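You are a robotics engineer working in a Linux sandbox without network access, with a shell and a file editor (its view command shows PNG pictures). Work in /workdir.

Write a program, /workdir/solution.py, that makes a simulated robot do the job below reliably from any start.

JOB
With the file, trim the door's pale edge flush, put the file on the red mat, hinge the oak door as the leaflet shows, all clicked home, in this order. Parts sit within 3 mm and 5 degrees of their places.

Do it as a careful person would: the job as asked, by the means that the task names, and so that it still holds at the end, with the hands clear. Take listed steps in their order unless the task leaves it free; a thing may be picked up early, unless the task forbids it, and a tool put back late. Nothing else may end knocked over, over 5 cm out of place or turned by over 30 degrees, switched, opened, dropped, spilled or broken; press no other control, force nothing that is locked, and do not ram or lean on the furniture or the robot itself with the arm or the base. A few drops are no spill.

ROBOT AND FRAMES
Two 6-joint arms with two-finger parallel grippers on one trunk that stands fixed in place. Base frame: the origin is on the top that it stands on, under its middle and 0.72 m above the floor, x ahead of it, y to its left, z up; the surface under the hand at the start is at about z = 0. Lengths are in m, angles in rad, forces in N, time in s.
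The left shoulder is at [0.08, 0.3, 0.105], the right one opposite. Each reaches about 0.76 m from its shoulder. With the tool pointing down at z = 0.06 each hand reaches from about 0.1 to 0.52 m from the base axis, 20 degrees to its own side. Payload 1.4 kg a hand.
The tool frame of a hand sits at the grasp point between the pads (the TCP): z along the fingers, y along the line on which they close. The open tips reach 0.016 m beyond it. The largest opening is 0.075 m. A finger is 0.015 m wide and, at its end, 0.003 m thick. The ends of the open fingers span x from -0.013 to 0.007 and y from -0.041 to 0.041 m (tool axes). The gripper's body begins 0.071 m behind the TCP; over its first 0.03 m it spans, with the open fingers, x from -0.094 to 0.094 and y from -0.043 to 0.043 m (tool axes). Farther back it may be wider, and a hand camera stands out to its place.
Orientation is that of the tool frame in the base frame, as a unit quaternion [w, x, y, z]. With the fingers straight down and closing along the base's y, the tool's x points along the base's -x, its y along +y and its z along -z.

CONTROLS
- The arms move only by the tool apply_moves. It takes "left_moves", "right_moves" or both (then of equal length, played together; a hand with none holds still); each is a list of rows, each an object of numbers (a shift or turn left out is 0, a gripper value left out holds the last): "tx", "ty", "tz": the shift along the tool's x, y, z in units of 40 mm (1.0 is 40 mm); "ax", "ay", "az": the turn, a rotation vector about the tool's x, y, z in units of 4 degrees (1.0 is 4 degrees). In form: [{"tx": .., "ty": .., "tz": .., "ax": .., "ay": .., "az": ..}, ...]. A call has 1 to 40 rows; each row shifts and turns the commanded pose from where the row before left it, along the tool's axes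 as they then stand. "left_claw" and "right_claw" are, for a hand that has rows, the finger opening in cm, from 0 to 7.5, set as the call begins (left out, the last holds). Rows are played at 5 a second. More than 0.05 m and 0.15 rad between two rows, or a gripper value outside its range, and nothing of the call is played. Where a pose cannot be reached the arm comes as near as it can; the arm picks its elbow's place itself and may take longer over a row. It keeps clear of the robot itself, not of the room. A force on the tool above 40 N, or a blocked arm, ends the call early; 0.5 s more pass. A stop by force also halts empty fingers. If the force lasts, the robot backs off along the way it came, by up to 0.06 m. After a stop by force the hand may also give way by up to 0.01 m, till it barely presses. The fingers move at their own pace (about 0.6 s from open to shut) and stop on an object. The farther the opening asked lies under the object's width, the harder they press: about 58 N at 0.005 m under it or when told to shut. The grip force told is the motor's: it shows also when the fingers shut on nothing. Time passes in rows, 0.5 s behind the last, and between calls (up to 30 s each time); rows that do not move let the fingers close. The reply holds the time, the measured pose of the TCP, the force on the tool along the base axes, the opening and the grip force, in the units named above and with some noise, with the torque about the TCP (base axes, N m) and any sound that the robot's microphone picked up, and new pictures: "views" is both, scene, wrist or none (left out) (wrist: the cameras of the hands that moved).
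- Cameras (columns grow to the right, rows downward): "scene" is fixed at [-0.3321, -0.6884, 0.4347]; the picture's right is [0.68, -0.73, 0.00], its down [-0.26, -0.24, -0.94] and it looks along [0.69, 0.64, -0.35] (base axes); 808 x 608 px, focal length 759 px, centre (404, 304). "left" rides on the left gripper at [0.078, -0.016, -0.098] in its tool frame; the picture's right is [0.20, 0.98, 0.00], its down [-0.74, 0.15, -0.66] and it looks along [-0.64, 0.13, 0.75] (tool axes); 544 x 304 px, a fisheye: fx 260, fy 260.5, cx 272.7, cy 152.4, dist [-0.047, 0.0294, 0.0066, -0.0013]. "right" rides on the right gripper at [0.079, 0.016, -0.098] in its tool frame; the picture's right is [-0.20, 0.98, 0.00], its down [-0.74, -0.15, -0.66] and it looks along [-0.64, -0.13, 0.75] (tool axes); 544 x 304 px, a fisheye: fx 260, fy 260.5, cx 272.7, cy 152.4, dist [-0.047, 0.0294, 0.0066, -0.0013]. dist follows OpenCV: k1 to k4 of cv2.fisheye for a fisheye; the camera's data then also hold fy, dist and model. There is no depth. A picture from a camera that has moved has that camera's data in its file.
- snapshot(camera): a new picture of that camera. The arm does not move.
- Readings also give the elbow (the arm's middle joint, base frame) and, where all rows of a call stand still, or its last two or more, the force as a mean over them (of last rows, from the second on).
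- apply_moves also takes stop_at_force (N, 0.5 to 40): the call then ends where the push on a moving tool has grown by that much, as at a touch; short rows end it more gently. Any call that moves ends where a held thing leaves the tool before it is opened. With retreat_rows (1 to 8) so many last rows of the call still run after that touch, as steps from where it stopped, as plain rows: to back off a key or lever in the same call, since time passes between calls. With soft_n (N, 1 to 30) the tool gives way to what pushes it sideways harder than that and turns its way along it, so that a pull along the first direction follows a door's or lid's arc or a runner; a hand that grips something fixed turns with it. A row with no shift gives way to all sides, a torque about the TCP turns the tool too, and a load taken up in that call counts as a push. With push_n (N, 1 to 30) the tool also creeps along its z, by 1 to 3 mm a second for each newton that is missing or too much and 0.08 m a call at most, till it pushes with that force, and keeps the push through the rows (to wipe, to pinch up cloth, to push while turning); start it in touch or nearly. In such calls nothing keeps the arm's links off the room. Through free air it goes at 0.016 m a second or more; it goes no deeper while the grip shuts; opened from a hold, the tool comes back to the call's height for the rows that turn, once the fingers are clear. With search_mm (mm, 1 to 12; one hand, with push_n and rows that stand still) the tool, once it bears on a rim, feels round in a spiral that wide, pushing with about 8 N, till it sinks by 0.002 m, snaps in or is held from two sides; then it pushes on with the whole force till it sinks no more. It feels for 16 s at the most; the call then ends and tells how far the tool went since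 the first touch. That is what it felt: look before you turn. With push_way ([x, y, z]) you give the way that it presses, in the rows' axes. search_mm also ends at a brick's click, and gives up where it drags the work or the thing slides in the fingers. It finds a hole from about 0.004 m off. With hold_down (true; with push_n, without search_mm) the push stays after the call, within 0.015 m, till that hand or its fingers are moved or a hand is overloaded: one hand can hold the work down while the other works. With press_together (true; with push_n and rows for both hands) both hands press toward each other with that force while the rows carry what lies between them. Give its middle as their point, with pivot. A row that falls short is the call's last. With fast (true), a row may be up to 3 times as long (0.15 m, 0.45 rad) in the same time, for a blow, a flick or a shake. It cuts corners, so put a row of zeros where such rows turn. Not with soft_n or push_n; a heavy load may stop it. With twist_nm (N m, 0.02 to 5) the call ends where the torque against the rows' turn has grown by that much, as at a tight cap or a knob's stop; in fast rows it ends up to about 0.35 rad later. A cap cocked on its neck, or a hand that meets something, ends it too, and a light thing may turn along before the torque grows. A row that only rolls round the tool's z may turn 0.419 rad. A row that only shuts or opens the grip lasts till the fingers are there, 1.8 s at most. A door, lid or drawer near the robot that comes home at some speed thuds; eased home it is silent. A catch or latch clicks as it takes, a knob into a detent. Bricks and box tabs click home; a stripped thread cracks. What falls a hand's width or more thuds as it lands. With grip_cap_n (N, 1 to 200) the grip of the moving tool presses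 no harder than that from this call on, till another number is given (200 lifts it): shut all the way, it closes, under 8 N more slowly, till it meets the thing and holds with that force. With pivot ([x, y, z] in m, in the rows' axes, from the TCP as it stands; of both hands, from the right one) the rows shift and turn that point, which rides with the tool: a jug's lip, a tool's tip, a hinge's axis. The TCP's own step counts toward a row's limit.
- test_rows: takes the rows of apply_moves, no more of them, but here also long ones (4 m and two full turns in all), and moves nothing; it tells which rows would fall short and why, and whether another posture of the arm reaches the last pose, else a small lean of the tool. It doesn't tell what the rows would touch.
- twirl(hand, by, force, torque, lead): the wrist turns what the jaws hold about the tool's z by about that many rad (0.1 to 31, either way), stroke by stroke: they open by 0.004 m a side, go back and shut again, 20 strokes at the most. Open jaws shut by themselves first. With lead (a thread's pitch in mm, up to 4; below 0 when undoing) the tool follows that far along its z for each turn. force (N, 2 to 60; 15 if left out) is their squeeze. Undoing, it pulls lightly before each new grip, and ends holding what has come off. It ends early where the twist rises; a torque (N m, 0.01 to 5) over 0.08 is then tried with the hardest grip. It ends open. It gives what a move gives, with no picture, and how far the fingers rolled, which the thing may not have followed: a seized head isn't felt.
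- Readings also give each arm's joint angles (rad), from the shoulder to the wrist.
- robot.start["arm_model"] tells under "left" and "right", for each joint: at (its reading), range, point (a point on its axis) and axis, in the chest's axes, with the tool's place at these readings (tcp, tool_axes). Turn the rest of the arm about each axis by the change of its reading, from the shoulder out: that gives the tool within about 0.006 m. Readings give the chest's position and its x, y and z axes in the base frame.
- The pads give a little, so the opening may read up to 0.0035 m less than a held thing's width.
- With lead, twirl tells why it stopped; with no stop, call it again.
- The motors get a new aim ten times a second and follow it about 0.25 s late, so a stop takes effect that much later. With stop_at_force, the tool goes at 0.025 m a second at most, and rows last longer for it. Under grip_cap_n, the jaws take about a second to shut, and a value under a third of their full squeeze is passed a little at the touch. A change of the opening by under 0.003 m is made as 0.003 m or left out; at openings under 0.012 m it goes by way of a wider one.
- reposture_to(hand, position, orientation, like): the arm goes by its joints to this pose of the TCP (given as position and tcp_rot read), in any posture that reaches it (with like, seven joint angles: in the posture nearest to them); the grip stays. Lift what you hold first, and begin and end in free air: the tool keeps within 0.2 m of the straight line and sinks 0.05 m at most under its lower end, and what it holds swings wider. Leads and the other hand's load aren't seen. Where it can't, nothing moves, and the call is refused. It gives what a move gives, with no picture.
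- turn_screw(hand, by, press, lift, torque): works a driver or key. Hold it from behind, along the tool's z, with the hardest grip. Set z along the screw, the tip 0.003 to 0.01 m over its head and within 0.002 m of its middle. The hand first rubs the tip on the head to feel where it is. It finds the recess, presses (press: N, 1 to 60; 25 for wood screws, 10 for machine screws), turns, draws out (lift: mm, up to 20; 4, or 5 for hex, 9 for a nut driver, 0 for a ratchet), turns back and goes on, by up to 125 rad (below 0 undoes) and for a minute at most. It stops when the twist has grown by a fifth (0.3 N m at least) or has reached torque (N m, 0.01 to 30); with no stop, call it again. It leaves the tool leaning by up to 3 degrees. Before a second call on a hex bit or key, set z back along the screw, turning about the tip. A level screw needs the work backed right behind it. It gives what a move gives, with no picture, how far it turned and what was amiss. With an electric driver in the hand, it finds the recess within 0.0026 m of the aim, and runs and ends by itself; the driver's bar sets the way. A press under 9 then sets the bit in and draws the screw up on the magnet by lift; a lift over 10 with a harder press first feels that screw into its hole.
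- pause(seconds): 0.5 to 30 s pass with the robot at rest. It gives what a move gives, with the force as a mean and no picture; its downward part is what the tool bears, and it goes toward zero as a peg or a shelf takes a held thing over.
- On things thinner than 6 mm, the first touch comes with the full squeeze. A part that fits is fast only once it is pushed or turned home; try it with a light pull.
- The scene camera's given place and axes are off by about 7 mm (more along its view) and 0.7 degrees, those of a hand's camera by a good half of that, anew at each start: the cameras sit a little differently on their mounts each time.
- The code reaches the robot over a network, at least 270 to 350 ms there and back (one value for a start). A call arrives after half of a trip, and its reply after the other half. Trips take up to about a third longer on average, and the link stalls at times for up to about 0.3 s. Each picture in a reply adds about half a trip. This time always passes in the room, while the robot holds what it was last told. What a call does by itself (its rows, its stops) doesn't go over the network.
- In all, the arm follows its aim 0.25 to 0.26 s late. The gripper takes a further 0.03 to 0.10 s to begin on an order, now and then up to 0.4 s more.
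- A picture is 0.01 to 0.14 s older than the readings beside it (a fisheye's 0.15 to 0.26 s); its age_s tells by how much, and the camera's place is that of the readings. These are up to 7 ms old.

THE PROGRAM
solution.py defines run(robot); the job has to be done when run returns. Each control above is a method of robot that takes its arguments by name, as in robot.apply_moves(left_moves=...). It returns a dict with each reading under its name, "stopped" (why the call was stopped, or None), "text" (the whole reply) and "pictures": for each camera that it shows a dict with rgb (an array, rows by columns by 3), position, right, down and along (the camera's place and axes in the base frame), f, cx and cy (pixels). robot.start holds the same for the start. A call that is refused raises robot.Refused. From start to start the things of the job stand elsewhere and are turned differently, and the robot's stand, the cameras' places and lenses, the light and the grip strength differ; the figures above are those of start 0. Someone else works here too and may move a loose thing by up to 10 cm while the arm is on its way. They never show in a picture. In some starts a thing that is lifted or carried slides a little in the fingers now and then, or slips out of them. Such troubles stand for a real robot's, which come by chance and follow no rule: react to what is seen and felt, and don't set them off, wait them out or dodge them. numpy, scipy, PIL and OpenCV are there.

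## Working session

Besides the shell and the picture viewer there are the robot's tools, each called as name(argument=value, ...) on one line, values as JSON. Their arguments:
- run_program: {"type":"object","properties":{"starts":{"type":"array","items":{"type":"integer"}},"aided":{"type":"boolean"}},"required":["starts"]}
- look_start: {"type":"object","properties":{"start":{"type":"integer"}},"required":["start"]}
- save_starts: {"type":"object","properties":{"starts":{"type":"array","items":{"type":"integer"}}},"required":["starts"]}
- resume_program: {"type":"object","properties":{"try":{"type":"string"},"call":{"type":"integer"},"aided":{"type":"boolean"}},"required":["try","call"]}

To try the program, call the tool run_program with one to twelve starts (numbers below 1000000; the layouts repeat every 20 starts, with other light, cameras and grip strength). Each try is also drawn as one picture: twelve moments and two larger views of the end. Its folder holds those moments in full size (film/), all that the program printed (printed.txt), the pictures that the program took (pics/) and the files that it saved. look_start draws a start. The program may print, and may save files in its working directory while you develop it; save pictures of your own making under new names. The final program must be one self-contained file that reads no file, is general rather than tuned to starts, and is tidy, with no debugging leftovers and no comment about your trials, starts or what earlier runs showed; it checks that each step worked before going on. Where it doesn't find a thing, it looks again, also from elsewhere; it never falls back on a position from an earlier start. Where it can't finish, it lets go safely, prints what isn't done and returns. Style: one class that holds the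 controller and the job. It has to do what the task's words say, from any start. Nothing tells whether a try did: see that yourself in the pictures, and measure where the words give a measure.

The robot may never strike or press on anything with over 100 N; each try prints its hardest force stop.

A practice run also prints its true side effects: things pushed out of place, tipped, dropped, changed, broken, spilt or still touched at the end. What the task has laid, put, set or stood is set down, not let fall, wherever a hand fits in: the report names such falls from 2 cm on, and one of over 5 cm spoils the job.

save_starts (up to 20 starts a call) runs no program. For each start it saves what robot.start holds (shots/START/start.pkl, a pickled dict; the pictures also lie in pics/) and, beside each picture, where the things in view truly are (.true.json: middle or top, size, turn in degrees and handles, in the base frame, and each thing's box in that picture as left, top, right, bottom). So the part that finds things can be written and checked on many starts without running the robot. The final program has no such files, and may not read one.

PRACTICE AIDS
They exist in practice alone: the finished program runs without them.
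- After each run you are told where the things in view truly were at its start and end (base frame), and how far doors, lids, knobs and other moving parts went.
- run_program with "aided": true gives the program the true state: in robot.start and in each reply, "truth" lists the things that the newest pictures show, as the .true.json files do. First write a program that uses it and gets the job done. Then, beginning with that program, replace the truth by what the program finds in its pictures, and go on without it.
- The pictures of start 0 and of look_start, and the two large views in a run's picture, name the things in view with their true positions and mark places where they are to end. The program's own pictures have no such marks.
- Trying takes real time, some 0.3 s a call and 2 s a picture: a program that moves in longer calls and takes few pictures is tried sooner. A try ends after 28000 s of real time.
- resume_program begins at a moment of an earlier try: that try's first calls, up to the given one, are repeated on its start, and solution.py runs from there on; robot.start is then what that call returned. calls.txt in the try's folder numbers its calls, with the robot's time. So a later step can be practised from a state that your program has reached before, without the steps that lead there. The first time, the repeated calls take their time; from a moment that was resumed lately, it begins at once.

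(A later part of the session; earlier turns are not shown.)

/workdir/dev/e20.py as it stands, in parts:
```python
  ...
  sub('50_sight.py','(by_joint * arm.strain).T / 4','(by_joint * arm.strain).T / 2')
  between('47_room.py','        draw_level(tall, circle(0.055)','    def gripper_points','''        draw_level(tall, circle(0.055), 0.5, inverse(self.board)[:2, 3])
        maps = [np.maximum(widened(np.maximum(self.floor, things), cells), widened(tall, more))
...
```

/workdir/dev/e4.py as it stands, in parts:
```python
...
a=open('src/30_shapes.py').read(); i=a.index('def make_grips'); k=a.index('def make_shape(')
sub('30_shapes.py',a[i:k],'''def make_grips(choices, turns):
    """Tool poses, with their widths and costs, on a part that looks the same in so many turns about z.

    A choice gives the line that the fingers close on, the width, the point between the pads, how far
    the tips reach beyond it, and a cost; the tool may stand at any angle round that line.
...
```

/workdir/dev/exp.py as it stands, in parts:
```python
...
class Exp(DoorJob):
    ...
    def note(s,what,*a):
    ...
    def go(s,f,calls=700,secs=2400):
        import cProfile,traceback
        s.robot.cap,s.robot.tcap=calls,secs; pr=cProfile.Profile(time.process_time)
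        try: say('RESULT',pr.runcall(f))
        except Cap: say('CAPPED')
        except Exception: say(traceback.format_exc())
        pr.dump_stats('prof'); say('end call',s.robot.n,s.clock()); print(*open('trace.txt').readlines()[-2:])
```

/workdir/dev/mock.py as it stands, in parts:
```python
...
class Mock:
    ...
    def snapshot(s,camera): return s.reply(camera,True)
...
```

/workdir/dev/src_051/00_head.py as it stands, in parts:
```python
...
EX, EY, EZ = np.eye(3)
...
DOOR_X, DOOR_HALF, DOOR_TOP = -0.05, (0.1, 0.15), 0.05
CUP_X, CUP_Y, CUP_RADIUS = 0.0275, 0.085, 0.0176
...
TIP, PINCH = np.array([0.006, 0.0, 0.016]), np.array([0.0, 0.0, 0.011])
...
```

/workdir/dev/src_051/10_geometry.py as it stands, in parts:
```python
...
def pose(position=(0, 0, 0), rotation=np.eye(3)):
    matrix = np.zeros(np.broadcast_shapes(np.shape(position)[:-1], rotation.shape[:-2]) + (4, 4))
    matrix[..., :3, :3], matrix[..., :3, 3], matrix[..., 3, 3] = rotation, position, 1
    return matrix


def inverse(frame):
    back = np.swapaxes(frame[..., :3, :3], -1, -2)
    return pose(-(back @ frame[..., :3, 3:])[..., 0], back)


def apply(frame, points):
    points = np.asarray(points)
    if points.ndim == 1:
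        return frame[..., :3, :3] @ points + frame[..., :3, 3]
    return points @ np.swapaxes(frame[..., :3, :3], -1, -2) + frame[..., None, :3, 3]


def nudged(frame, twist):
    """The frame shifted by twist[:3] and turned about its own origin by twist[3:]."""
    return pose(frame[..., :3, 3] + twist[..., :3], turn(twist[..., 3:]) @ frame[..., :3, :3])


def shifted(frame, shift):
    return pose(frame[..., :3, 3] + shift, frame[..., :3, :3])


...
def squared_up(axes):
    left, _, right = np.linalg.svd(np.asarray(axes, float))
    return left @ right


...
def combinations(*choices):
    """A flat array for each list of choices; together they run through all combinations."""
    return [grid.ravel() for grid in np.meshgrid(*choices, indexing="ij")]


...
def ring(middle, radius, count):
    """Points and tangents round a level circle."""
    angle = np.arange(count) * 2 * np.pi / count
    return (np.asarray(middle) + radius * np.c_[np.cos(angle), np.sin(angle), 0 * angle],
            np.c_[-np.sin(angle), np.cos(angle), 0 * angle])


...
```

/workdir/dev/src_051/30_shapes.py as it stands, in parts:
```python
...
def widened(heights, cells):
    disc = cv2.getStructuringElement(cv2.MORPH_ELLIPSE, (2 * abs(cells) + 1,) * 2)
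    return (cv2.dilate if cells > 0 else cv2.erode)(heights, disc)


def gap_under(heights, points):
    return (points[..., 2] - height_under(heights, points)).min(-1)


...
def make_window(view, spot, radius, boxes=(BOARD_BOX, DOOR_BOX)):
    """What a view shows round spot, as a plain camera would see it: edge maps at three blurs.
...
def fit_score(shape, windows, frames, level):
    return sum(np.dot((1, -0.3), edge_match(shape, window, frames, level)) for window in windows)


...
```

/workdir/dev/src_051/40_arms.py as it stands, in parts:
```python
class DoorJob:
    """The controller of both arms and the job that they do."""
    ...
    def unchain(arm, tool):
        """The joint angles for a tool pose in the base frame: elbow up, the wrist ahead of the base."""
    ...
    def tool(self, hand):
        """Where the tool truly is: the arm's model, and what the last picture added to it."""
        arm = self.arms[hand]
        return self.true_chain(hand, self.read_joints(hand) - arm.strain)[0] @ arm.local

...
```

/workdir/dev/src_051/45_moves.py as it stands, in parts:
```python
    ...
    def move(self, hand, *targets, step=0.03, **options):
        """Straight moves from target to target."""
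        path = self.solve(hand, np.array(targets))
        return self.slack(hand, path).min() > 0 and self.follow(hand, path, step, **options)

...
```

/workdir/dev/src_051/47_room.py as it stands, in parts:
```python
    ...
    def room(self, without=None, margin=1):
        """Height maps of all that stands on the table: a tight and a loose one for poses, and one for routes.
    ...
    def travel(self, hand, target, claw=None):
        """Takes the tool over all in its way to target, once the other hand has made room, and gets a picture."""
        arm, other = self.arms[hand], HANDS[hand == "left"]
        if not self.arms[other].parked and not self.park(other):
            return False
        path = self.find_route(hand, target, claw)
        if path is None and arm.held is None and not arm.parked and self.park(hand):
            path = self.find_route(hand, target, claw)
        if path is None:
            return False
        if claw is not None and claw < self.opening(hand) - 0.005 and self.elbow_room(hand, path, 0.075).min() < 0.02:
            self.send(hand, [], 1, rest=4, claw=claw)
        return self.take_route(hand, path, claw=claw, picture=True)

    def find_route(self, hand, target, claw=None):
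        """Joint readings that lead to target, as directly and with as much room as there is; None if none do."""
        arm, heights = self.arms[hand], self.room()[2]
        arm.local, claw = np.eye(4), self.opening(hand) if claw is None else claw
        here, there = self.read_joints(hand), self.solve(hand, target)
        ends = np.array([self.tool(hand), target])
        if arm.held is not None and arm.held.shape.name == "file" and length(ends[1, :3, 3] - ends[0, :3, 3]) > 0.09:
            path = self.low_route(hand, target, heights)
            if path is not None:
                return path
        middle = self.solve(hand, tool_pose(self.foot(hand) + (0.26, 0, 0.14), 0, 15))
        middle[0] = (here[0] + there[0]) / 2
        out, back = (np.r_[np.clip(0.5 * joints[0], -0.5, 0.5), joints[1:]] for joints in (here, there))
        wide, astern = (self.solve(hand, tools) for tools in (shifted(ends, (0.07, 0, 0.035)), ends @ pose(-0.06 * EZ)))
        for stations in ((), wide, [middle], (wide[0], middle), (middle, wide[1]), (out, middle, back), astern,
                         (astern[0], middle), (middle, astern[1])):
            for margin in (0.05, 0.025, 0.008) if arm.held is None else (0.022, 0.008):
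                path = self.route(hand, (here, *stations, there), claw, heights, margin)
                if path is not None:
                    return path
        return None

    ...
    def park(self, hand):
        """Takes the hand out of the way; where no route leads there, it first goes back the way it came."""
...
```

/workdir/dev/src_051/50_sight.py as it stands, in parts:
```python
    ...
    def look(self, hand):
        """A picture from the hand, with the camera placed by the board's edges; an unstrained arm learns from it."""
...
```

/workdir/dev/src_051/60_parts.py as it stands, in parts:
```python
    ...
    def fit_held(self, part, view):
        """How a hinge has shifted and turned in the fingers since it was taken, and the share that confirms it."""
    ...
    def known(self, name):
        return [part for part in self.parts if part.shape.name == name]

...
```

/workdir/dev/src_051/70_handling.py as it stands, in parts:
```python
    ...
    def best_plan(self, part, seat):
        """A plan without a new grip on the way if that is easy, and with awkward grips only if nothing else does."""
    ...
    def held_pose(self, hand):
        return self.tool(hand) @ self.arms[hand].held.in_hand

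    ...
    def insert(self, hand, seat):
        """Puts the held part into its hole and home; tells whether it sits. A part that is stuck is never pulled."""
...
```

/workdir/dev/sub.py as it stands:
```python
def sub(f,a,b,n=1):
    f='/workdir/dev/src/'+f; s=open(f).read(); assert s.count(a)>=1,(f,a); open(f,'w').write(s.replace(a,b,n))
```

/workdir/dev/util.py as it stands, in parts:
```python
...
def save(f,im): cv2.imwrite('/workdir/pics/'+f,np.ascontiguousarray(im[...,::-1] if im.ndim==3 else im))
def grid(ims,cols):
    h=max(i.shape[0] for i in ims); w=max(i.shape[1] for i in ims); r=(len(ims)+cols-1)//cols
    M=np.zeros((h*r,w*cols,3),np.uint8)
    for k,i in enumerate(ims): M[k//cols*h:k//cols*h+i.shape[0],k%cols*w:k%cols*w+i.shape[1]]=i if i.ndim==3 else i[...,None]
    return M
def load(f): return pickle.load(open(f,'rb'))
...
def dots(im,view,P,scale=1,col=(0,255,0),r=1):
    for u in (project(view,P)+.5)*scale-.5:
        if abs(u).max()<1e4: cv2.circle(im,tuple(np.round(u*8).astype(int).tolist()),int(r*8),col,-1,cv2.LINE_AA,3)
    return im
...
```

View /workdir/pics/b.png

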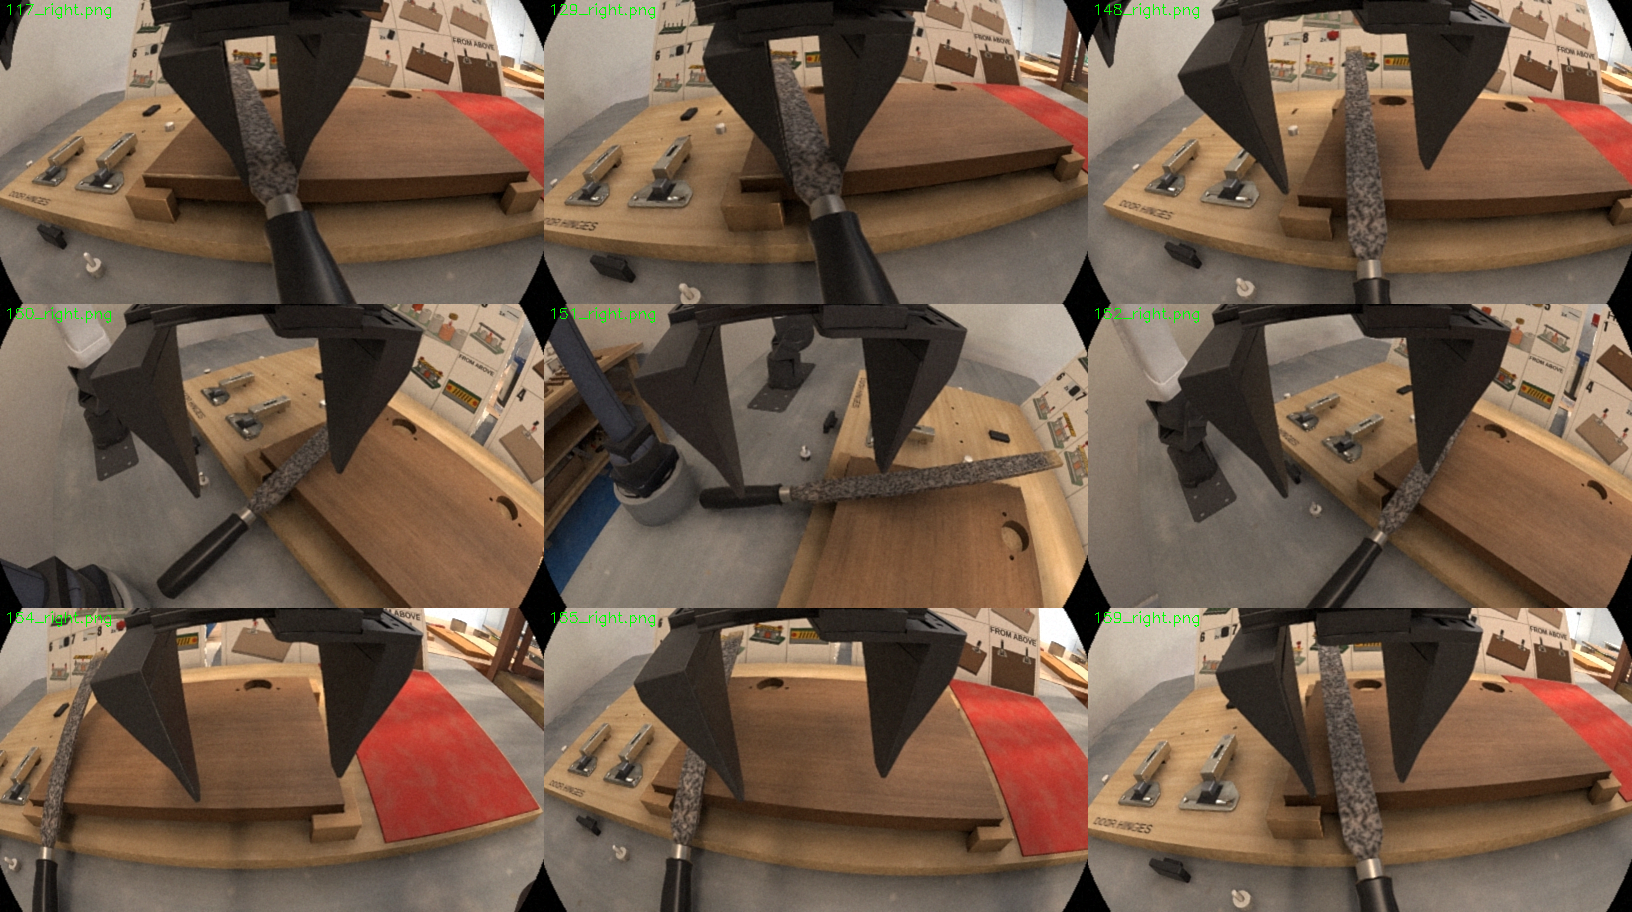

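View /workdir/pics/a.png

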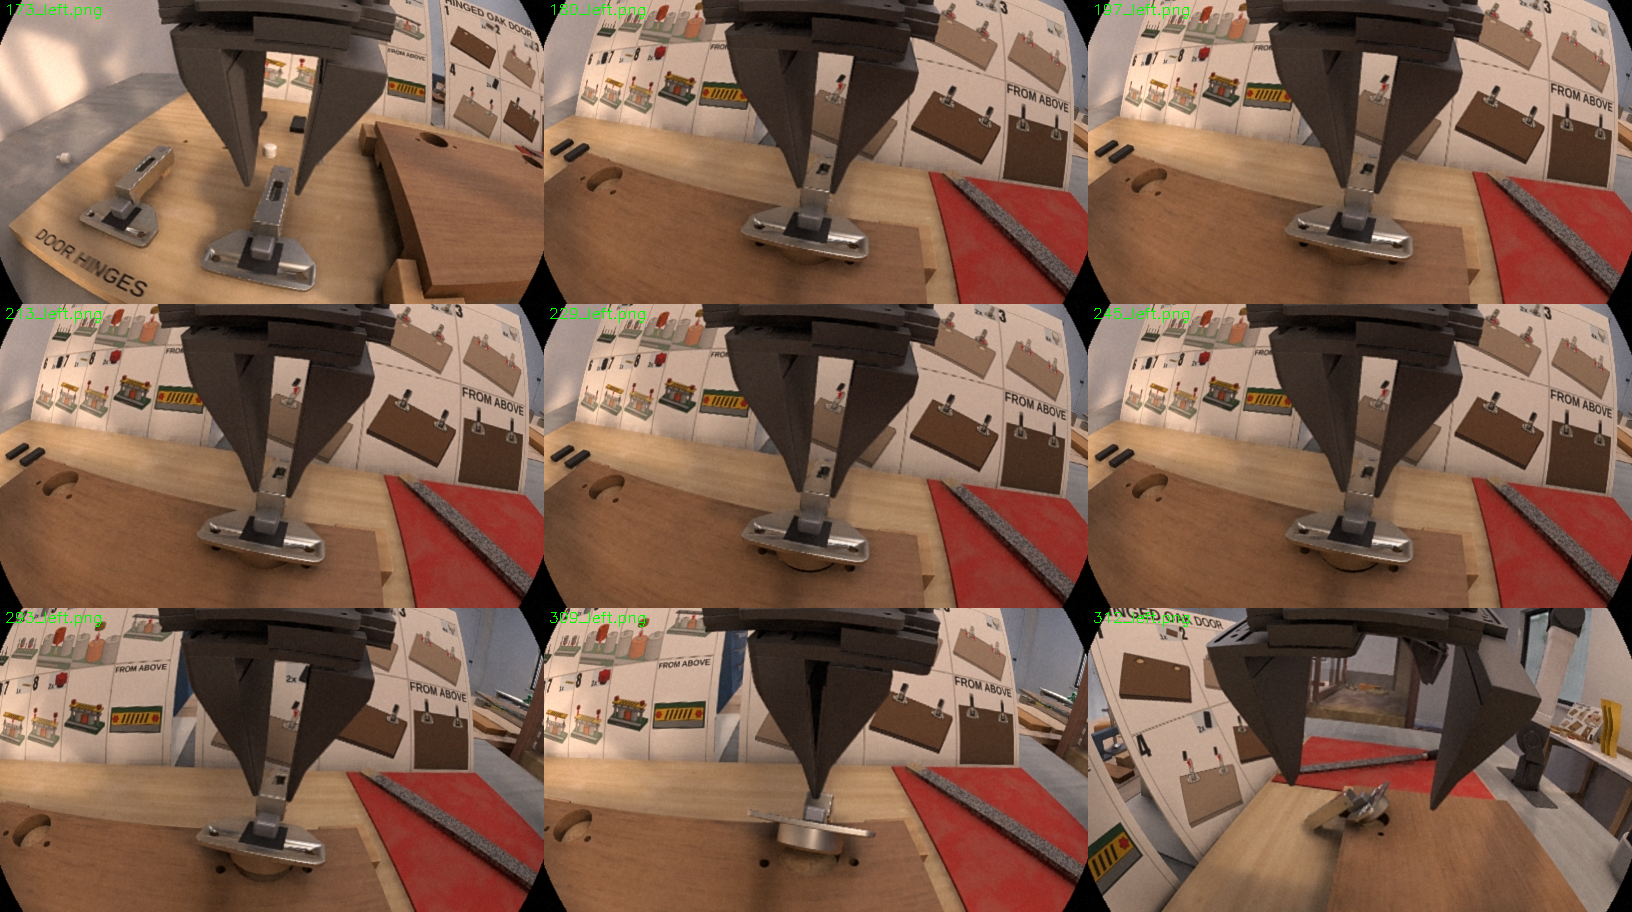

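```bash
cd /workdir/dev; cat > e68.py <<'E'
from e20 import *
sub('47_room.py','''        path = self.find_route(hand, target, claw)
        if path is None and arm.held is None and not arm.parked and self.park(hand):
''','''        path = self.find_route(hand, target, claw)
        if path is None and (self.get_clear(hand) if arm.held is not None else not arm.parked and self.park(hand)):
''')
sub('47_room.py','''    def find_route(self''','''    def get_clear(self, hand):
        """Shifts a held thing that is close to something tall a little away from it; tells whether it did."""
        points = apply(self.held_pose(hand), self.arms[hand].held.shape.outline)
        shifts, heights = np.vstack([0 * EZ, ring(0.012 * EZ, 0.025, 12)[0]]), self.room()[2]
        near = sum(gap_under(widened(heights, cells), points + shifts[:, None]) < -0.1 for cells in range(1, 32, 6))
        self.note("clear", near)
        return near.min() < near[0] and self.move(hand, shifted(self.tool(hand), shifts[near.argmin()]), step=0.01)

    def find_route(self''')
E
python e68.py; sh build.sh; cat > ../solution.py <<'E'
import sys, os; sys.path.insert(0,'/workdir/dev')
from exp import *
def run(robot):
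    j=Exp(robot); j.go(j.run,128 if j.num==2014 else 158,700)
E
grep -n "def true_board" -A6 util.py; sed -n 78,100p src/45_moves.py
```

```text
12:def true_board(s):
13-    import json
14-    return np.array([t for t in json.load(open(f'/workdir/shots/{s%20}/pics/000_scene.true.json'))['things'] if 'board' in t['name']][0]['centre'][:2]+[0])
15-def big(view,scale=1,gamma=1):
16-    return cv2.resize((255*(view.rgb/255.)**gamma).astype(np.uint8),None,fx=scale,fy=scale,interpolation=cv2.INTER_CUBIC)
17-def dots(im,view,P,scale=1,col=(0,255,0),r=1):
18-    for u in (project(view,P)+.5)*scale-.5:
    def press(self, hand, spot, targets, forces, **options):
        """A row for each tool pose and force: the joints' give makes that force at the tool's spot."""
        joints = self.solve(hand, targets)
        if self.slack(hand, joints).min() < 0:
            return False
        torques = self.torques(hand, joints, spot, forces).reshape(-1, 6)
        strains = torques * np.r_[0, GIVE, 0]
        self.arms[hand].strain, self.arms[hand].side = strains[-1], None
        return self.send(hand, joints + torques / STIFFNESS + strains, 0.03, **options)

    def settle(self, hand, target, within=0.0005, tries=5):
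        """Works the tool to target against the joints' friction; tells by how much it misses."""
        for attempt in range(tries + 1):
            miss = twist_between(self.tool(hand), target)
            off = max(length(miss[:3]), 0.04 * length(miss[3:]))
            if off < within or attempt == tries or not self.move(hand, target):
                return off
```

run_program(starts=[2014,2015], aided=true)

```text
start 2014: the program ran to its end; ended at 603 s after 120 calls; force stops 0; side effects: none; picture: runs/052_start2014/film.png
truly, at the start (base frame, m): file middle [0.369, -0.375, 0.028], turned 30.0 degrees; small oak door middle [0.319, -0.07, 0.041], turned -90.0 degrees; red mat top [0.369, -0.375, 0.021], turned -90.0 degrees; cup hinge middle [0.275, 0.165, 0.023], turned -90.0 degrees; cup hinge middle [0.275, 0.265, 0.023], turned -90.0 degrees; expanding pin middle [0.369, 0.14, 0.017], turned -90.0 degrees; expanding pin middle [0.16, 0.112, 0.011], turned 82.0 degrees; arm cover middle [0.176, 0.185, 0.009], turned 6.0 degrees; expanding pin middle [0.408, 0.371, 0.006], turned -171.0 degrees; expanding pin middle [0.274, 0.369, 0.011], turned 45.0 degrees; arm cover middle [0.444, 0.215, 0.019], turned -90.0 degrees; hinge leaflet middle [0.644, -0.295, 0.133], turned -90.0 degrees; door job board middle [0.369, -0.07, 0.021], turned -90.0 degrees; press leaflet middle [0.644, 0.155, 0.133], turned -90.0 degrees
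truly, at the end (base frame, m): file middle [0.369, -0.375, 0.028], turned 30.0 degrees; small oak door middle [0.32, -0.07, 0.041], turned -90.0 degrees; red mat top [0.369, -0.375, 0.021], turned -90.0 degrees; cup hinge middle [0.275, 0.165, 0.023], turned -90.0 degrees; cup hinge middle [0.275, 0.265, 0.023], turned -90.0 degrees; expanding pin middle [0.369, 0.14, 0.017], turned -90.0 degrees; expanding pin middle [0.16, 0.112, 0.011], turned 82.0 degrees; arm cover middle [0.176, 0.185, 0.009], turned 6.0 degrees; expanding pin middle [0.408, 0.371, 0.006], turned -171.0 degrees; expanding pin middle [0.274, 0.369, 0.011], turned 45.0 degrees; arm cover middle [0.444, 0.215, 0.019], turned -90.0 degrees; hinge leaflet middle [0.644, -0.295, 0.133], turned -90.0 degrees; door job board middle [0.369, -0.07, 0.021], turned -90.0 degrees; press leaflet middle [0.644, 0.155, 0.133], turned -90.0 degrees
CAPPED
 end call 120 real 703 wait 642 cpu 62

start 2015: the program ran to its end; ended at 582 s after 120 calls; force stops 0; side effects: hd file is still touched; picture: runs/052_start2015/film.png
truly, at the start (base frame, m): file middle [0.369, -0.275, 0.028], turned 30.0 degrees; small oak door middle [0.319, 0.03, 0.041], turned -90.0 degrees; red mat top [0.369, -0.275, 0.021], turned -90.0 degrees; cup hinge middle [0.275, 0.265, 0.023], turned -90.0 degrees; cup hinge middle [0.275, 0.365, 0.023], turned -90.0 degrees; expanding pin middle [0.369, 0.24, 0.017], turned -90.0 degrees; expanding pin middle [0.369, 0.285, 0.017], turned -90.0 degrees; arm cover middle [0.444, 0.265, 0.019], turned -90.0 degrees; expanding pin middle [0.305, 0.518, 0.006], turned -164.0 degrees; expanding pin middle [0.125, 0.395, 0.006], turned -91.0 degrees;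 arm cover middle [0.444, 0.315, 0.019], turned -90.0 degrees; press leaflet middle [0.644, 0.255, 0.133], turned -90.0 degrees; hinge leaflet middle [0.644, -0.195, 0.133], turned -90.0 degrees; door job board middle [0.369, 0.03, 0.021], turned -90.0 degrees
truly, at the end (base frame, m): file middle [0.231, 0.156, 0.053], turned 48.0 degrees; small oak door middle [0.32, 0.03, 0.041], turned -90.0 degrees; red mat top [0.369, -0.275, 0.021], turned -90.0 degrees; cup hinge middle [0.275, 0.265, 0.023], turned -90.0 degrees; cup hinge middle [0.275, 0.365, 0.023], turned -90.0 degrees; expanding pin middle [0.369, 0.24, 0.017], turned -90.0 degrees; expanding pin middle [0.369, 0.285, 0.017], turned -90.0 degrees; arm cover middle [0.444, 0.265, 0.019], turned -90.0 degrees; expanding pin middle [0.305, 0.518, 0.006], turned -164.0 degrees; expanding pin middle [0.125, 0.395, 0.006], turned -91.0 degrees; arm cover middle [0.444, 0.315, 0.019], turned -90.0 degrees; door job board middle [0.369, 0.03, 0.021], turned -90.0 degrees; press leaflet middle [0.644, 0.255, 0.133], turned -90.0 degrees
CAPPED
 end call 120 real 709 wait 652 cpu 58
```

```bash
cd /workdir; grep -v stroked runs/052_start2014/trace.txt | tail -22 | cut -c1-170; echo; tail -32 runs/052_start2015/trace.txt | cut -c1-190
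```

```text
33 v29 examine cover [74, 285, 19] t0 h0 share 0.55 err [-0.5, 0.3, 0.1] t0 y-90.0
35 v31 examine cover [-192, 254, 8] t90 h-93 share 0.22 err [0.4, -0.6, -0.7] t90 y6.0
checkpoint trim call 35 real 190 wait 138 cpu 52
37 v32 hover file [-1, -307, 29] t2 h29 share 0.20 err [-69.4, -40.3, 2.9] t1 y30.0 moved [1.1, -5.2, 0.0, 0.0, 0.0, -0.3]
40  shut miss [0.1, 0.0, 0.3, 0.2, 0.2, -0.1] w 0.0226
41    stretch [-0.15 -0.1 ] -22.5 2.708
43    creep 1.0
55    stretch [-0.1  -0.04] 2.5 1.899
56    creep 1.0
65    stretch [-0.06  0.01] 22.5 1.265
66    creep 1.0
75    stretch [-0.01  0.06] 27.5 1.132
76    creep 1.0
85    stretch [0.04 0.1 ] 27.5 1.163
86    creep 0.0
95    stretch [0.1  0.15] 27.5 1.153
96    creep 0.0
109    creep -1.0
116 ridges [0, 0, 2, 1, 3, 3, 5, 4, 7, 6, 3, 2, 2, 2, 0, 2, 2, 2, 1, 1, 1, 1, 0, 0, 1, 1, 1, 2, 1]
118 v43 examine file [-3, -303, 29] t2 h30 share 0.94 err [-70.4, -36.1, 2.8] t1 y30.0
CAPPED
end call 120 real 703 wait 642 cpu 62

80    stroked [0.5, 0.5, -1.6, -0.5, -0.5, -0.2] pull 2.6
81    stroked [0.2, -1.3, -1.6, -0.4, -0.6, 0.2] pull 2.6
82    stroked [0.5, -0.8, -1.6, -0.3, -0.6, -0.2] pull 2.5
83    stretch [0.04 0.1 ] 32.5 0.997
84    creep -10.0
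85    creep -10.0
86    creep -12.0
93 v43 examine file [0, -302, 29] t2 h30 share 0.96 err [-70.8, -35.8, 2.8] t1 y30.0
94 v44 hover file [2, -307, 29] t2 h29 share 0.18 err [-69.3, -39.1, 2.8] t1 y30.0 moved [2.1, -4.2, 0.0, -0.0, -0.0, -0.8]
98  shut miss [1.1, -0.6, 0.3, -0.1, -0.3, 0.0] w 0.0226
99    stretch [0.04 0.1 ] 47.5 1.914
100    creep -2.0
102    stroked [2.1, -0.9, -0.9, -0.8, -0.7, -0.2] pull 2.6
103    stroked [1.8, -0.4, -0.7, -0.5, -1.1, -0.4] pull 2.5
104    stroked [0.0, -1.3, -1.1, -0.7, -1.1, -0.3] pull 2.5
105    stroked [-0.2, -0.6, -0.8, -0.3, -1.2, -0.1] pull 2.3
106    stroked [-0.7, -0.8, -1.2, -0.8, -1.0, 0.0] pull 2.3
107    stroked [0.6, -0.8, -1.0, -0.5, -0.9, 0.1] pull 2.2
108    stroked [1.1, -0.0, -0.6, 0.1, -1.1, -0.2] pull 2.1
109    stretch [0.1  0.15] 47.5 2.011
110    creep -3.0
112    stroked [1.4, 0.5, -1.0, -0.4, -0.6, -0.0] pull 2.6
113    stroked [1.3, -0.6, -0.9, -0.3, -0.7, -0.0] pull 2.6
114    stroked [0.8, -0.1, -1.2, -0.6, -1.0, -0.1] pull 2.6
115    stroked [-0.9, 1.5, -1.1, -0.4, -1.1, 0.1] pull 2.6
116    stroked [-1.5, 2.1, -1.3, -0.8, -0.8, 0.1] pull 2.7
117    stroked [0.3, 0.7, -1.3, -0.8, -0.9, 0.0] pull 2.9
118    stroked [0.5, -0.3, -1.4, -0.9, -0.9, -0.2] pull 3.0
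119    stroked [0.3, -0.4, -1.5, -1.2, -0.8, -0.1] pull 3.0
120    stroked [-0.1, -1.6, -1.3, -1.1, -0.9, 0.1] pull 2.9
CAPPED
end call 120 real 709 wait 652 cpu 58
```

```bash
cd /workdir; sed -n 142,160p runs/051_start2015/calls.txt | awk '{printf "%s:%s ", $1,$2} END{print ""}'; sed -n 3,76p dev/src/45_moves.py; cat > solution.py <<'E'
import sys, pickle
def run(robot):
    out=[robot.start]
    out.append(robot.snapshot(camera='left'))
    out.append(robot.snapshot(camera='scene'))
    pickle.dump(out,open('state.pkl','wb'))
    for o in out[:2]: print(o['text'][:700]); print([t for t in o.get('truth') or [] if 'hinge' in t['name'] and 'leaf' not in t['name'] or 'oak' in t['name']])
E
cat > dev/t145.py <<'E'
from t107 import *
import json
def tool_from(j,hand,f):
    p=json.load(open(f)); C=pose(p['position'],squared_up(np.array([p['right'],p['down'],p['along']]).T))
    s=j.robot.start; q=s['pictures'][hand]; C0=pose(q['position'],squared_up(np.array([q['right'],q['down'],q['along']]).T))
    w=s[hand+'_tcp_rot']; T0=pose(s[hand+'_position'],Rotation.from_quat(np.r_[w[1:],w[0]]).as_matrix())
    return C@inverse(C0)@T0,p
E
grep -n "def solve" -A28 dev/src/40_arms.py; grep -n "def tool\b\|def tool(" -A5 dev/src/40_arms.py; grep -n "def read_joints" -A4 dev/src/40_arms.py; grep -n "def picture" -A9 dev/src/50_sight.py
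```

```text
142:689.5 143:692.8 144:696.0 145:699.3 146:702.9 147:706.8 148:710.6 149:714.5 150:718.3 151:722.2 152:726.0 153:729.9 154:733.7 155:737.0 156:738.9 157:740.5 158:743.8 159:747.0 160:750.3 
    def send(self, hand, aims, step, rest=0, claw=None, picture=False, **options):
        """Leads the arm's aim through these joint angles; tells whether all rows ran."""
        arm = self.arms[hand]
        poses = [self.chain(arm, arm.aim)[0]]
        for arm.aim in aims:
            twist = twist_between(poses[-1], self.chain(arm, arm.aim)[0])
            count = int(np.ceil(max(length(twist[:3]) / step, length(twist[3:]) / 0.14, 1e-6)))
            poses += list(nudged(poses[-1], np.outer(np.arange(1, count + 1) / count, twist)))
        poses = np.array(poses + poses[-1:] * rest)
        twists = twist_between(np.eye(4), inverse(poses[:-1]) @ poses[1:])
        rows = [dict(zip(("tx", "ty", "tz", "ax", "ay", "az"), row)) for row in (twists / ROW_UNITS).round(5).tolist()]
        if claw is not None:
            options[hand + "_claw"] = float(np.clip(claw * 100, 0, 7.5))
        for first in range(0, len(rows), 40):
            views = "wrist" if picture and first + 40 >= len(rows) else "none"
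            before = self.read_joints(hand)
            self.reading = self.robot.apply_moves(**{hand + "_moves": rows[first:first + 40]}, views=views, **options)
            arm.play = np.clip(arm.play + before[0] - self.read_joints(hand)[0], -PLAY, PLAY)
            self.listen(self.reading)
            short = re.search(r"\(row (\d+):.*?short by ([\d.]+) m and ([\d.]+) rad", self.reading["text"])
            if self.reading["stopped"]:
                arm.aim = self.read_joints(hand)
                return False
            if short:
                row = first + int(short[1]) - 1
                sizes = length(twists[row].reshape(2, 3))
                missed = min(np.max(np.array(short.groups()[1:], float) / (sizes + 1e-4)), 1)
                arm.aim = self.unchain(arm, poses[row] @ nudged(np.eye(4), twists[row] * (1 - missed)))
                return False
        return True

    def listen(self, reply):
        self.clicked |= bool(re.search(r"heard:.*(snap|click)", reply["text"]))

    def torques(self, hand, joints, spot=PINCH, forces=0):
        """What the joints need to carry the held thing and to make these forces at the tool's spot."""
        held = self.arms[hand].held
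        tools, points, axes = self.true_chain(hand, joints)
        forces = forces + EZ * (WEIGHTS[held.shape.name] if held else 0)
        return (np.cross(axes, apply(tools, spot)[..., None, :] - points) @ forces[..., None])[..., 0]

    def astray(self, hand):
        """After a free move: how much farther the aim lies from the joints than friction and load explain."""
        arm, joints = self.arms[hand], self.read_joints(hand)
        return arm.aim - joints - arm.side * TRAIL - self.torques(hand, joints) / STIFFNESS

    def follow(self, hand, path, step, **options):
        """Takes the arm through free air along these joint readings, leading each joint by its friction."""
        arm, here, aims = self.arms[hand], self.read_joints(hand), []
        side, rest = (0, 0) if arm.side is None else (arm.side, self.astray(hand))
        play = arm.play
        for there in path:
            share = np.clip((there - here) / np.radians(0.1), -1, 1)
            side, play = side * (1 - abs(share)) + share, play * (1 - abs(share[0])) - share[0] * PLAY
            rest = rest * np.clip(1.3 - np.abs(there - here).max() / 0.05, 0, 1)
            aims.append(there + side * TRAIL + rest + np.eye(6)[0] * (arm.play - play))
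            here = there
        done = self.send(hand, aims + self.torques(hand, np.array(path)) / STIFFNESS, step, **options)
        arm.strain, arm.side = 0.0, side if done else None
        return done

    def move(self, hand, *targets, step=0.03, **options):
        """Straight moves from target to target."""
        path = self.solve(hand, np.array(targets))
        return self.slack(hand, path).min() > 0 and self.follow(hand, path, step, **options)

    def swing(self, hand, *stations, **options):
        """A move by the joints, through the joint readings of stations."""
        path, here = [], self.read_joints(hand)
        for there in stations:
            count = int(np.ceil(max(np.abs(there - here).max() / 0.09, 1)))
            path += list(np.linspace(here, there, count + 1)[1:])
            here = there
        return self.follow(hand, path, 0.045, **options)
119:    def solve(self, hand, target, rounds=3):
120-        """The joint readings that bring the tool to target; slack tells whether the arm can take them."""
121-        arm, back = self.arms[hand], inverse(self.base_frame(hand))
122-        wanted = self.unchain(arm, back @ target @ inverse(arm.local))
123-        joints = wanted - arm.errors[3:9]
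124-        for _ in range(rounds):
125-            change = wanted - self.unchain(arm, back @ self.true_chain(hand, joints)[0])
126-            joints = joints + np.clip(change, -0.05, 0.05) * (wanted[..., 2:3] > 0.3)
127-        return joints
128-
129-    def slack(self, hand, joints):
130-        """The angle left to the nearest joint limit, or to a stretched elbow."""
131-        limits = self.arms[hand].limits
132-        return np.minimum(np.minimum(joints - limits[:, 0], limits[:, 1] - joints).min(-1), joints[..., 2] - 0.4)
133-
110:    def tool(self, hand):
111-        """Where the tool truly is: the arm's model, and what the last picture added to it."""
112-        arm = self.arms[hand]
113-        return self.true_chain(hand, self.read_joints(hand) - arm.strain)[0] @ arm.local
114-
115-    def mount(self, hand):
43:    def read_joints(self, hand):
44-        """The joint angles, sharpened by the tool's pose, which is told more finely."""
45-        arm = self.arms[hand]
46-        joints = np.array(self.reading[hand + "_joint angles"])[arm.used]
47-        tool, points, axes = self.chain(arm, joints)
54:    def picture(self, hand):
55-        """The picture that came with the last move, or else a new one."""
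56-        pictures, self.reading = self.reading.get("pictures") or {}, dict(self.reading, pictures=None)
57-        if hand not in pictures:
58-            reply = self.robot.snapshot(camera=hand)
59-            self.listen(reply)
60-            pictures = reply["pictures"]
61-        return pictures[hand]
62-
63-    def look(self, hand):
```

resume_program(try="051_start2015", call=145, aided=true)

```text
start 2015: the program ran to its end; ended at 700 s after 2 calls; force stops 0; side effects: hd hinge0 is still touched; picture: runs/053_start2015/film.png
truly, at the start (base frame, m): file middle [0.369, -0.275, 0.028], turned 30.0 degrees; small oak door middle [0.319, 0.03, 0.041], turned -90.0 degrees; red mat top [0.369, -0.275, 0.021], turned -90.0 degrees; cup hinge middle [0.275, 0.265, 0.023], turned -90.0 degrees; cup hinge middle [0.275, 0.365, 0.023], turned -90.0 degrees; expanding pin middle [0.369, 0.24, 0.017], turned -90.0 degrees; expanding pin middle [0.369, 0.285, 0.017], turned -90.0 degrees; arm cover middle [0.444, 0.265, 0.019], turned -90.0 degrees; expanding pin middle [0.305, 0.518, 0.006], turned -164.0 degrees; expanding pin middle [0.125, 0.395, 0.006], turned -91.0 degrees; arm cover middle [0.444, 0.315, 0.019], turned -90.0 degrees; press leaflet middle [0.644, 0.255, 0.133], turned -90.0 degrees; hinge leaflet middle [0.644, -0.195, 0.133], turned -90.0 degrees; door job board middle [0.369, 0.03, 0.021], turned -90.0 degrees
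truly, at the end (base frame, m): file middle [0.374, -0.274, 0.028], turned 30.0 degrees; small oak door middle [0.32, 0.031, 0.041], turned -90.0 degrees; red mat top [0.369, -0.275, 0.021], turned -90.0 degrees; cup hinge middle [0.425, -0.054, 0.054], turned -90.0 degrees; cup hinge middle [0.275, 0.365, 0.023], turned -90.0 degrees; expanding pin middle [0.369, 0.24, 0.017], turned -90.0 degrees; expanding pin middle [0.369, 0.285, 0.017], turned -90.0 degrees; arm cover middle [0.444, 0.265, 0.019], turned -90.0 degrees; expanding pin middle [0.305, 0.518, 0.006], turned -164.0 degrees; expanding pin middle [0.125, 0.395, 0.006], turned -91.0 degrees; arm cover middle [0.444, 0.315, 0.019], turned -90.0 degrees; door job board middle [0.369, 0.03, 0.021], turned -90.0 degrees; hinge leaflet middle [0.644, -0.195, 0.133], turned -90.0 degrees; press leaflet middle [0.644, 0.255, 0.133], turned -90.0 degrees; white spirit bottle middle [0.81, 0.01, 0.122], turned 70.0 degrees; lid middle [0.81, 0.01, 0.236], turned 70.0 degrees
time: 699.3
left_position: [0.415, -0.0561, 0.0909]
left_tcp_rot: [0.179, -0.046, 0.983, -0.012]
left_force: [-2.9, 0.7, 6.1]
left_ft_torque: [-0.1, 0.07, 0.01]
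left_grip_width: 0.0148
left_gripper_force: 49.7
left_joint angles: [0.805, 0.876, 0.0, 0.696, 1.309, 1.822, 0.866]
left_elbow: [0.214, 0.139, 0.274]
right_position: [0.2957, -0.4212, 0.1817]
right_tcp_rot: [0.181, 0.199, 0.963, -0.006]
right_force: [-0.6, 0.6, -0.9]
right_ft_torque: [0.02, -0.01, -0.02]
right_grip_width: 0.0745
right_gripper_force: 0.1
right_joint angles: [-0.522, -0.164, 0.0, 1.749, 1.204, 1.47, -0.098]
right_elbow: [0.0399, -0.2889, 0.366]
left joints allow a turn about the tool's z of: [0.524, -1.222]
chest posit
[{'name': 'small oak door', 'centre': [0.32, 0.031, 0.041], 'size': [0.3, 0.2, 0.018], 'yaw': -90.0, 'tilt': 0, 'foot_top_z': [0.032, 0.05]}, {'name': 'cup hinge', 'centre': [0.425, -0.054, 0.054], 'size': [0.064, 0.089, 0.033], 'yaw': -90.0, 'tilt': 12, 'foot_top_z': [0.028, 0.08]}, {'name': 'cup hinge', 'centre': [0.275, 0.365, 0.023], 'size': [0.064, 0.089, 0.033], 'yaw': -90.0, 'tilt': 0, 'foot_top_z': [0.007, 0.04]}]
taken
[{'name': 'small oak door', 'centre': [0.32, 0.031, 0.041], 'size': [0.3, 0.2, 0.018], 'yaw': -90.0, 'tilt': 0, 'foot_top_z': [0.032, 0.05]}, {'name': 'cup hinge', 'centre': [0.425, -0.054, 0.054], 'size': [0.064, 0.089, 0.033], 'yaw': -90.0, 'tilt': 12, 'foot_top_z': [0.028, 0.08]}, {'name': 'cup hinge', 'centre': [0.275, 0.365, 0.023], 'size': [0.064, 0.089, 0.033], 'yaw': -90.0, 'tilt': 0, 'foot_top_z': [0.007, 0.04]}]
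```

```bash
cd /workdir; ls runs | tail -2; ls runs/053*/pics | tail -5
```

```text
052_start2015
053_start2015
187_left.json
187_left.png
188_scene.json
188_scene.png
```

```bash
cd /workdir/dev; cat > t146.py <<'E'
from t145 import *
import glob
S=load('/workdir/runs/053_start2015/state.pkl')
class R: pass
r=R(); r.start=dict(S[0]); r.Refused=Exception
j=Exp(r,resume='/workdir/runs/052_start2015/ck_trim.pkl'); arm=j.arms['left']
j.note=lambda *a:None
part=min(j.known('hinge'),key=lambda p:p.pose[1,3]); seat=pose((CUP_X,-CUP_Y,DOOR_TOP))
j.parts=[p for p in j.parts if p.shape.name!='file']
q=j.best_plan(part,seat); G=part.shape.grips.frames[q.grip]; print('plan',q.cost,tp(part.pose@G),tp(q.target@G),mm(G[:3,3]))
part.width,part.grip=.015,inverse(G); part.in_hand=part.taken=part.grip; arm.held=part
ims=[]
def show(v,Fs):
    im=big(v,3)
    for F,c in Fs:
        for s in part.shape.solids[1:5:3]: dots(im,v,apply(v.tool@F,s.corners),3,c,2)
    ims.append(im[::-1,::-1][380:860,560:1100].copy())
for n in ('180','187','213','293'):
    f=f'/workdir/runs/0{"53" if n=="187" else "51"}_start2015/pics/{n}_left'
    T,p=tool_from(j,'left',f+'.json'); p['rgb']=cv2.imread(f+'.png')[:,:,::-1].copy()
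    qj=j.unchain(arm,T); a=np.zeros(7); a[arm.used]=qj; w=Rotation.from_matrix(T[:3,:3]).as_quat()
    j.reading=dict(S[0]); j.reading.update({'left_joint angles':a,'left_position':T[:3,3],'left_tcp_rot':np.r_[w[3],w[:3]],'pictures':{'left':p}})
    arm.strain=0.; v=DoorJob.look(j,'left'); print(n,'tool',mm(v.tool[:3,3]),tp(v.tool))
    for k in range(3):
        F,sh=j.fit_held(part,v); H=v.tool@F; print('   fit',tw(part.taken,F),'share %.2f'%sh,ps(H),tw(seat,H))
    sc=[]
    for ang in np.arange(-30,31,3.):
        best=(-9,)
        Fs=nudged(pose(PINCH),np.c_[combinations(np.arange(-6,6.1,.5)/1e3,[-.0005,0,.0005],np.arange(-6,6.1,.5)/1e3,[0],[np.radians(ang)],[0])])@shifted(part.taken,-PINCH) if 0 else nudged(pose(PINCH),np.stack(combinations(np.arange(-8,8.1,.5)/1e3,[-.0005,0,.0005],np.arange(-8,8.1,.5)/1e3,[0],[np.radians(ang)],[0]),1))@shifted(part.taken,-PINCH)
        W=make_window(v,apply(v.tool@part.taken,part.shape.middle),part.shape.radius+.012); W.back=W.back@v.tool
        s=fit_score(part.shape,[W],Fs,2)/part.shape.table[...,6].sum(-1).mean(); sc.append((ang,s.max(),Fs[s.argmax()]))
    print('   scan',' '.join('%d:%.2f'%x[:2] for x in sc)); b=max(sc,key=lambda x:x[1])[2]; print('   best',tw(part.taken,b),tw(seat,v.tool@b))
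    show(v,[(part.taken,(255,0,0)),(F,(0,255,0)),(b,(0,128,255))])
save('a.png',grid(ims,2))
E
OMP_NUM_THREADS=1 python -W ignore t146.py
```

```text
plan 1.086446679348943 y0 p20 s0 y-0 p20 s0 [13.2, 0.0, 26.3]
180 tool [41.8, -85.5, 90.5] y0 p20 s0
   fit [0.5, -0.1, 2.9, 0.0, -4.3, 0.0] share 0.06 [29, -85, 61] t4 h0 [1.4, -0.5, 11.4, 0.2, -4.0, 0.0]
   fit [0.5, -0.1, 3.0, 0.0, -4.4, 0.0] share 0.06 [29, -85, 61] t4 h0 [1.4, -0.5, 11.3, 0.2, -4.0, 0.0]
   fit [0.5, -0.1, 3.0, 0.0, -4.4, 0.0] share 0.06 [29, -85, 61] t4 h0 [1.4, -0.5, 11.3, 0.2, -4.0, 0.0]
   scan -30:0.01 -27:0.02 -24:0.01 -21:0.02 -18:0.01 -15:0.02 -12:0.04 -9:0.04 -6:0.06 -3:0.06 0:0.07 3:0.08 6:0.10 9:0.09 12:0.10 15:0.13 18:0.09 21:0.08 24:0.03 27:0.00 30:0.00
   best [5.2, 0.0, 2.1, 0.0, 15.0, 0.0] [-3.3, -0.4, 10.5, 0.2, 15.3, 0.1]
187 tool [41.6, -85.3, 89.1] y-0 p20 s-0
   fit [1.0, -0.4, 2.1, 0.0, -3.0, 0.0] share 0.07 [28, -86, 61] t3 h-0 [0.6, -0.7, 10.5, -0.0, -2.8, -0.4]
   fit [1.0, -0.4, 2.1, 0.0, -2.7, 0.0] share 0.07 [28, -86, 61] t3 h-0 [0.6, -0.7, 10.5, -0.0, -2.5, -0.4]
   fit [1.0, -0.4, 2.1, 0.0, -2.9, 0.0] share 0.07 [28, -86, 61] t3 h-0 [0.6, -0.7, 10.5, -0.0, -2.7, -0.4]
   scan -30:0.01 -27:0.01 -24:0.01 -21:0.01 -18:0.02 -15:0.03 -12:0.03 -9:0.04 -6:0.05 -3:0.07 0:0.08 3:0.08 6:0.06 9:0.08 12:0.12 15:0.12 18:0.10 21:0.07 24:0.02 27:0.00 30:-0.02
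   best [5.2, 0.0, 2.1, 0.0, 15.0, 0.0] [-3.3, -0.2, 9.1, 0.0, 15.2, -0.4]
213 tool [41.7, -85.3, 90.5] y-0 p20 s0
   fit [3.1, -0.2, 1.0, 0.0, 4.1, 0.0] share 0.09 [26, -85, 62] t5 h-0 [-1.9, -0.4, 12.3, 0.3, 4.5, -0.2]
   fit [3.0, -0.3, 1.1, 0.0, 4.0, 0.0] share 0.09 [26, -85, 62] t4 h-0 [-1.8, -0.4, 12.2, 0.3, 4.5, -0.2]
   fit [3.0, -0.2, 1.2, 0.0, 4.0, 0.0] share 0.09 [26, -85, 62] t4 h-0 [-1.7, -0.4, 12.2, 0.3, 4.4, -0.2]
   scan -30:0.03 -27:0.01 -24:0.01 -21:0.00 -18:0.00 -15:0.02 -12:0.03 -9:0.04 -6:0.05 -3:0.06 0:0.07 3:0.08 6:0.10 9:0.09 12:0.13 15:0.12 18:0.09 21:0.08 24:0.04 27:0.01 30:-0.01
   best [4.4, 0.0, 3.3, 0.0, 12.0, 0.0] [-2.3, -0.1, 9.6, 0.3, 12.4, -0.2]
293 tool [40.4, -88.4, 100.3] y-15 p20 s-0
   fit [4.3, -0.3, -0.5, 0.0, 9.6, 0.0] share 0.09 [23, -84, 73] t10 h-15 [-4.0, 0.9, 22.9, 1.1, 9.5, -15.0]
   fit [4.2, -0.3, -0.3, 0.0, 9.4, 0.0] share 0.09 [24, -84, 73] t9 h-15 [-3.9, 0.8, 22.8, 1.1, 9.3, -15.0]
   fit [4.2, -0.3, -0.4, 0.0, 9.6, 0.0] share 0.09 [24, -84, 73] t10 h-15 [-3.9, 0.8, 22.8, 1.1, 9.5, -15.0]
   scan -30:0.03 -27:0.02 -24:0.01 -21:0.01 -18:0.01 -15:0.00 -12:0.01 -9:0.02 -6:0.03 -3:0.03 0:0.04 3:0.04 6:0.04 9:0.09 12:0.11 15:0.10 18:0.12 21:0.09 24:0.06 27:0.02 30:-0.01
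   best [6.8, -0.5, -1.1, 0.0, 18.0, 0.0] [-6.6, 1.3, 22.6, 2.3, 17.9, -15.0]
```

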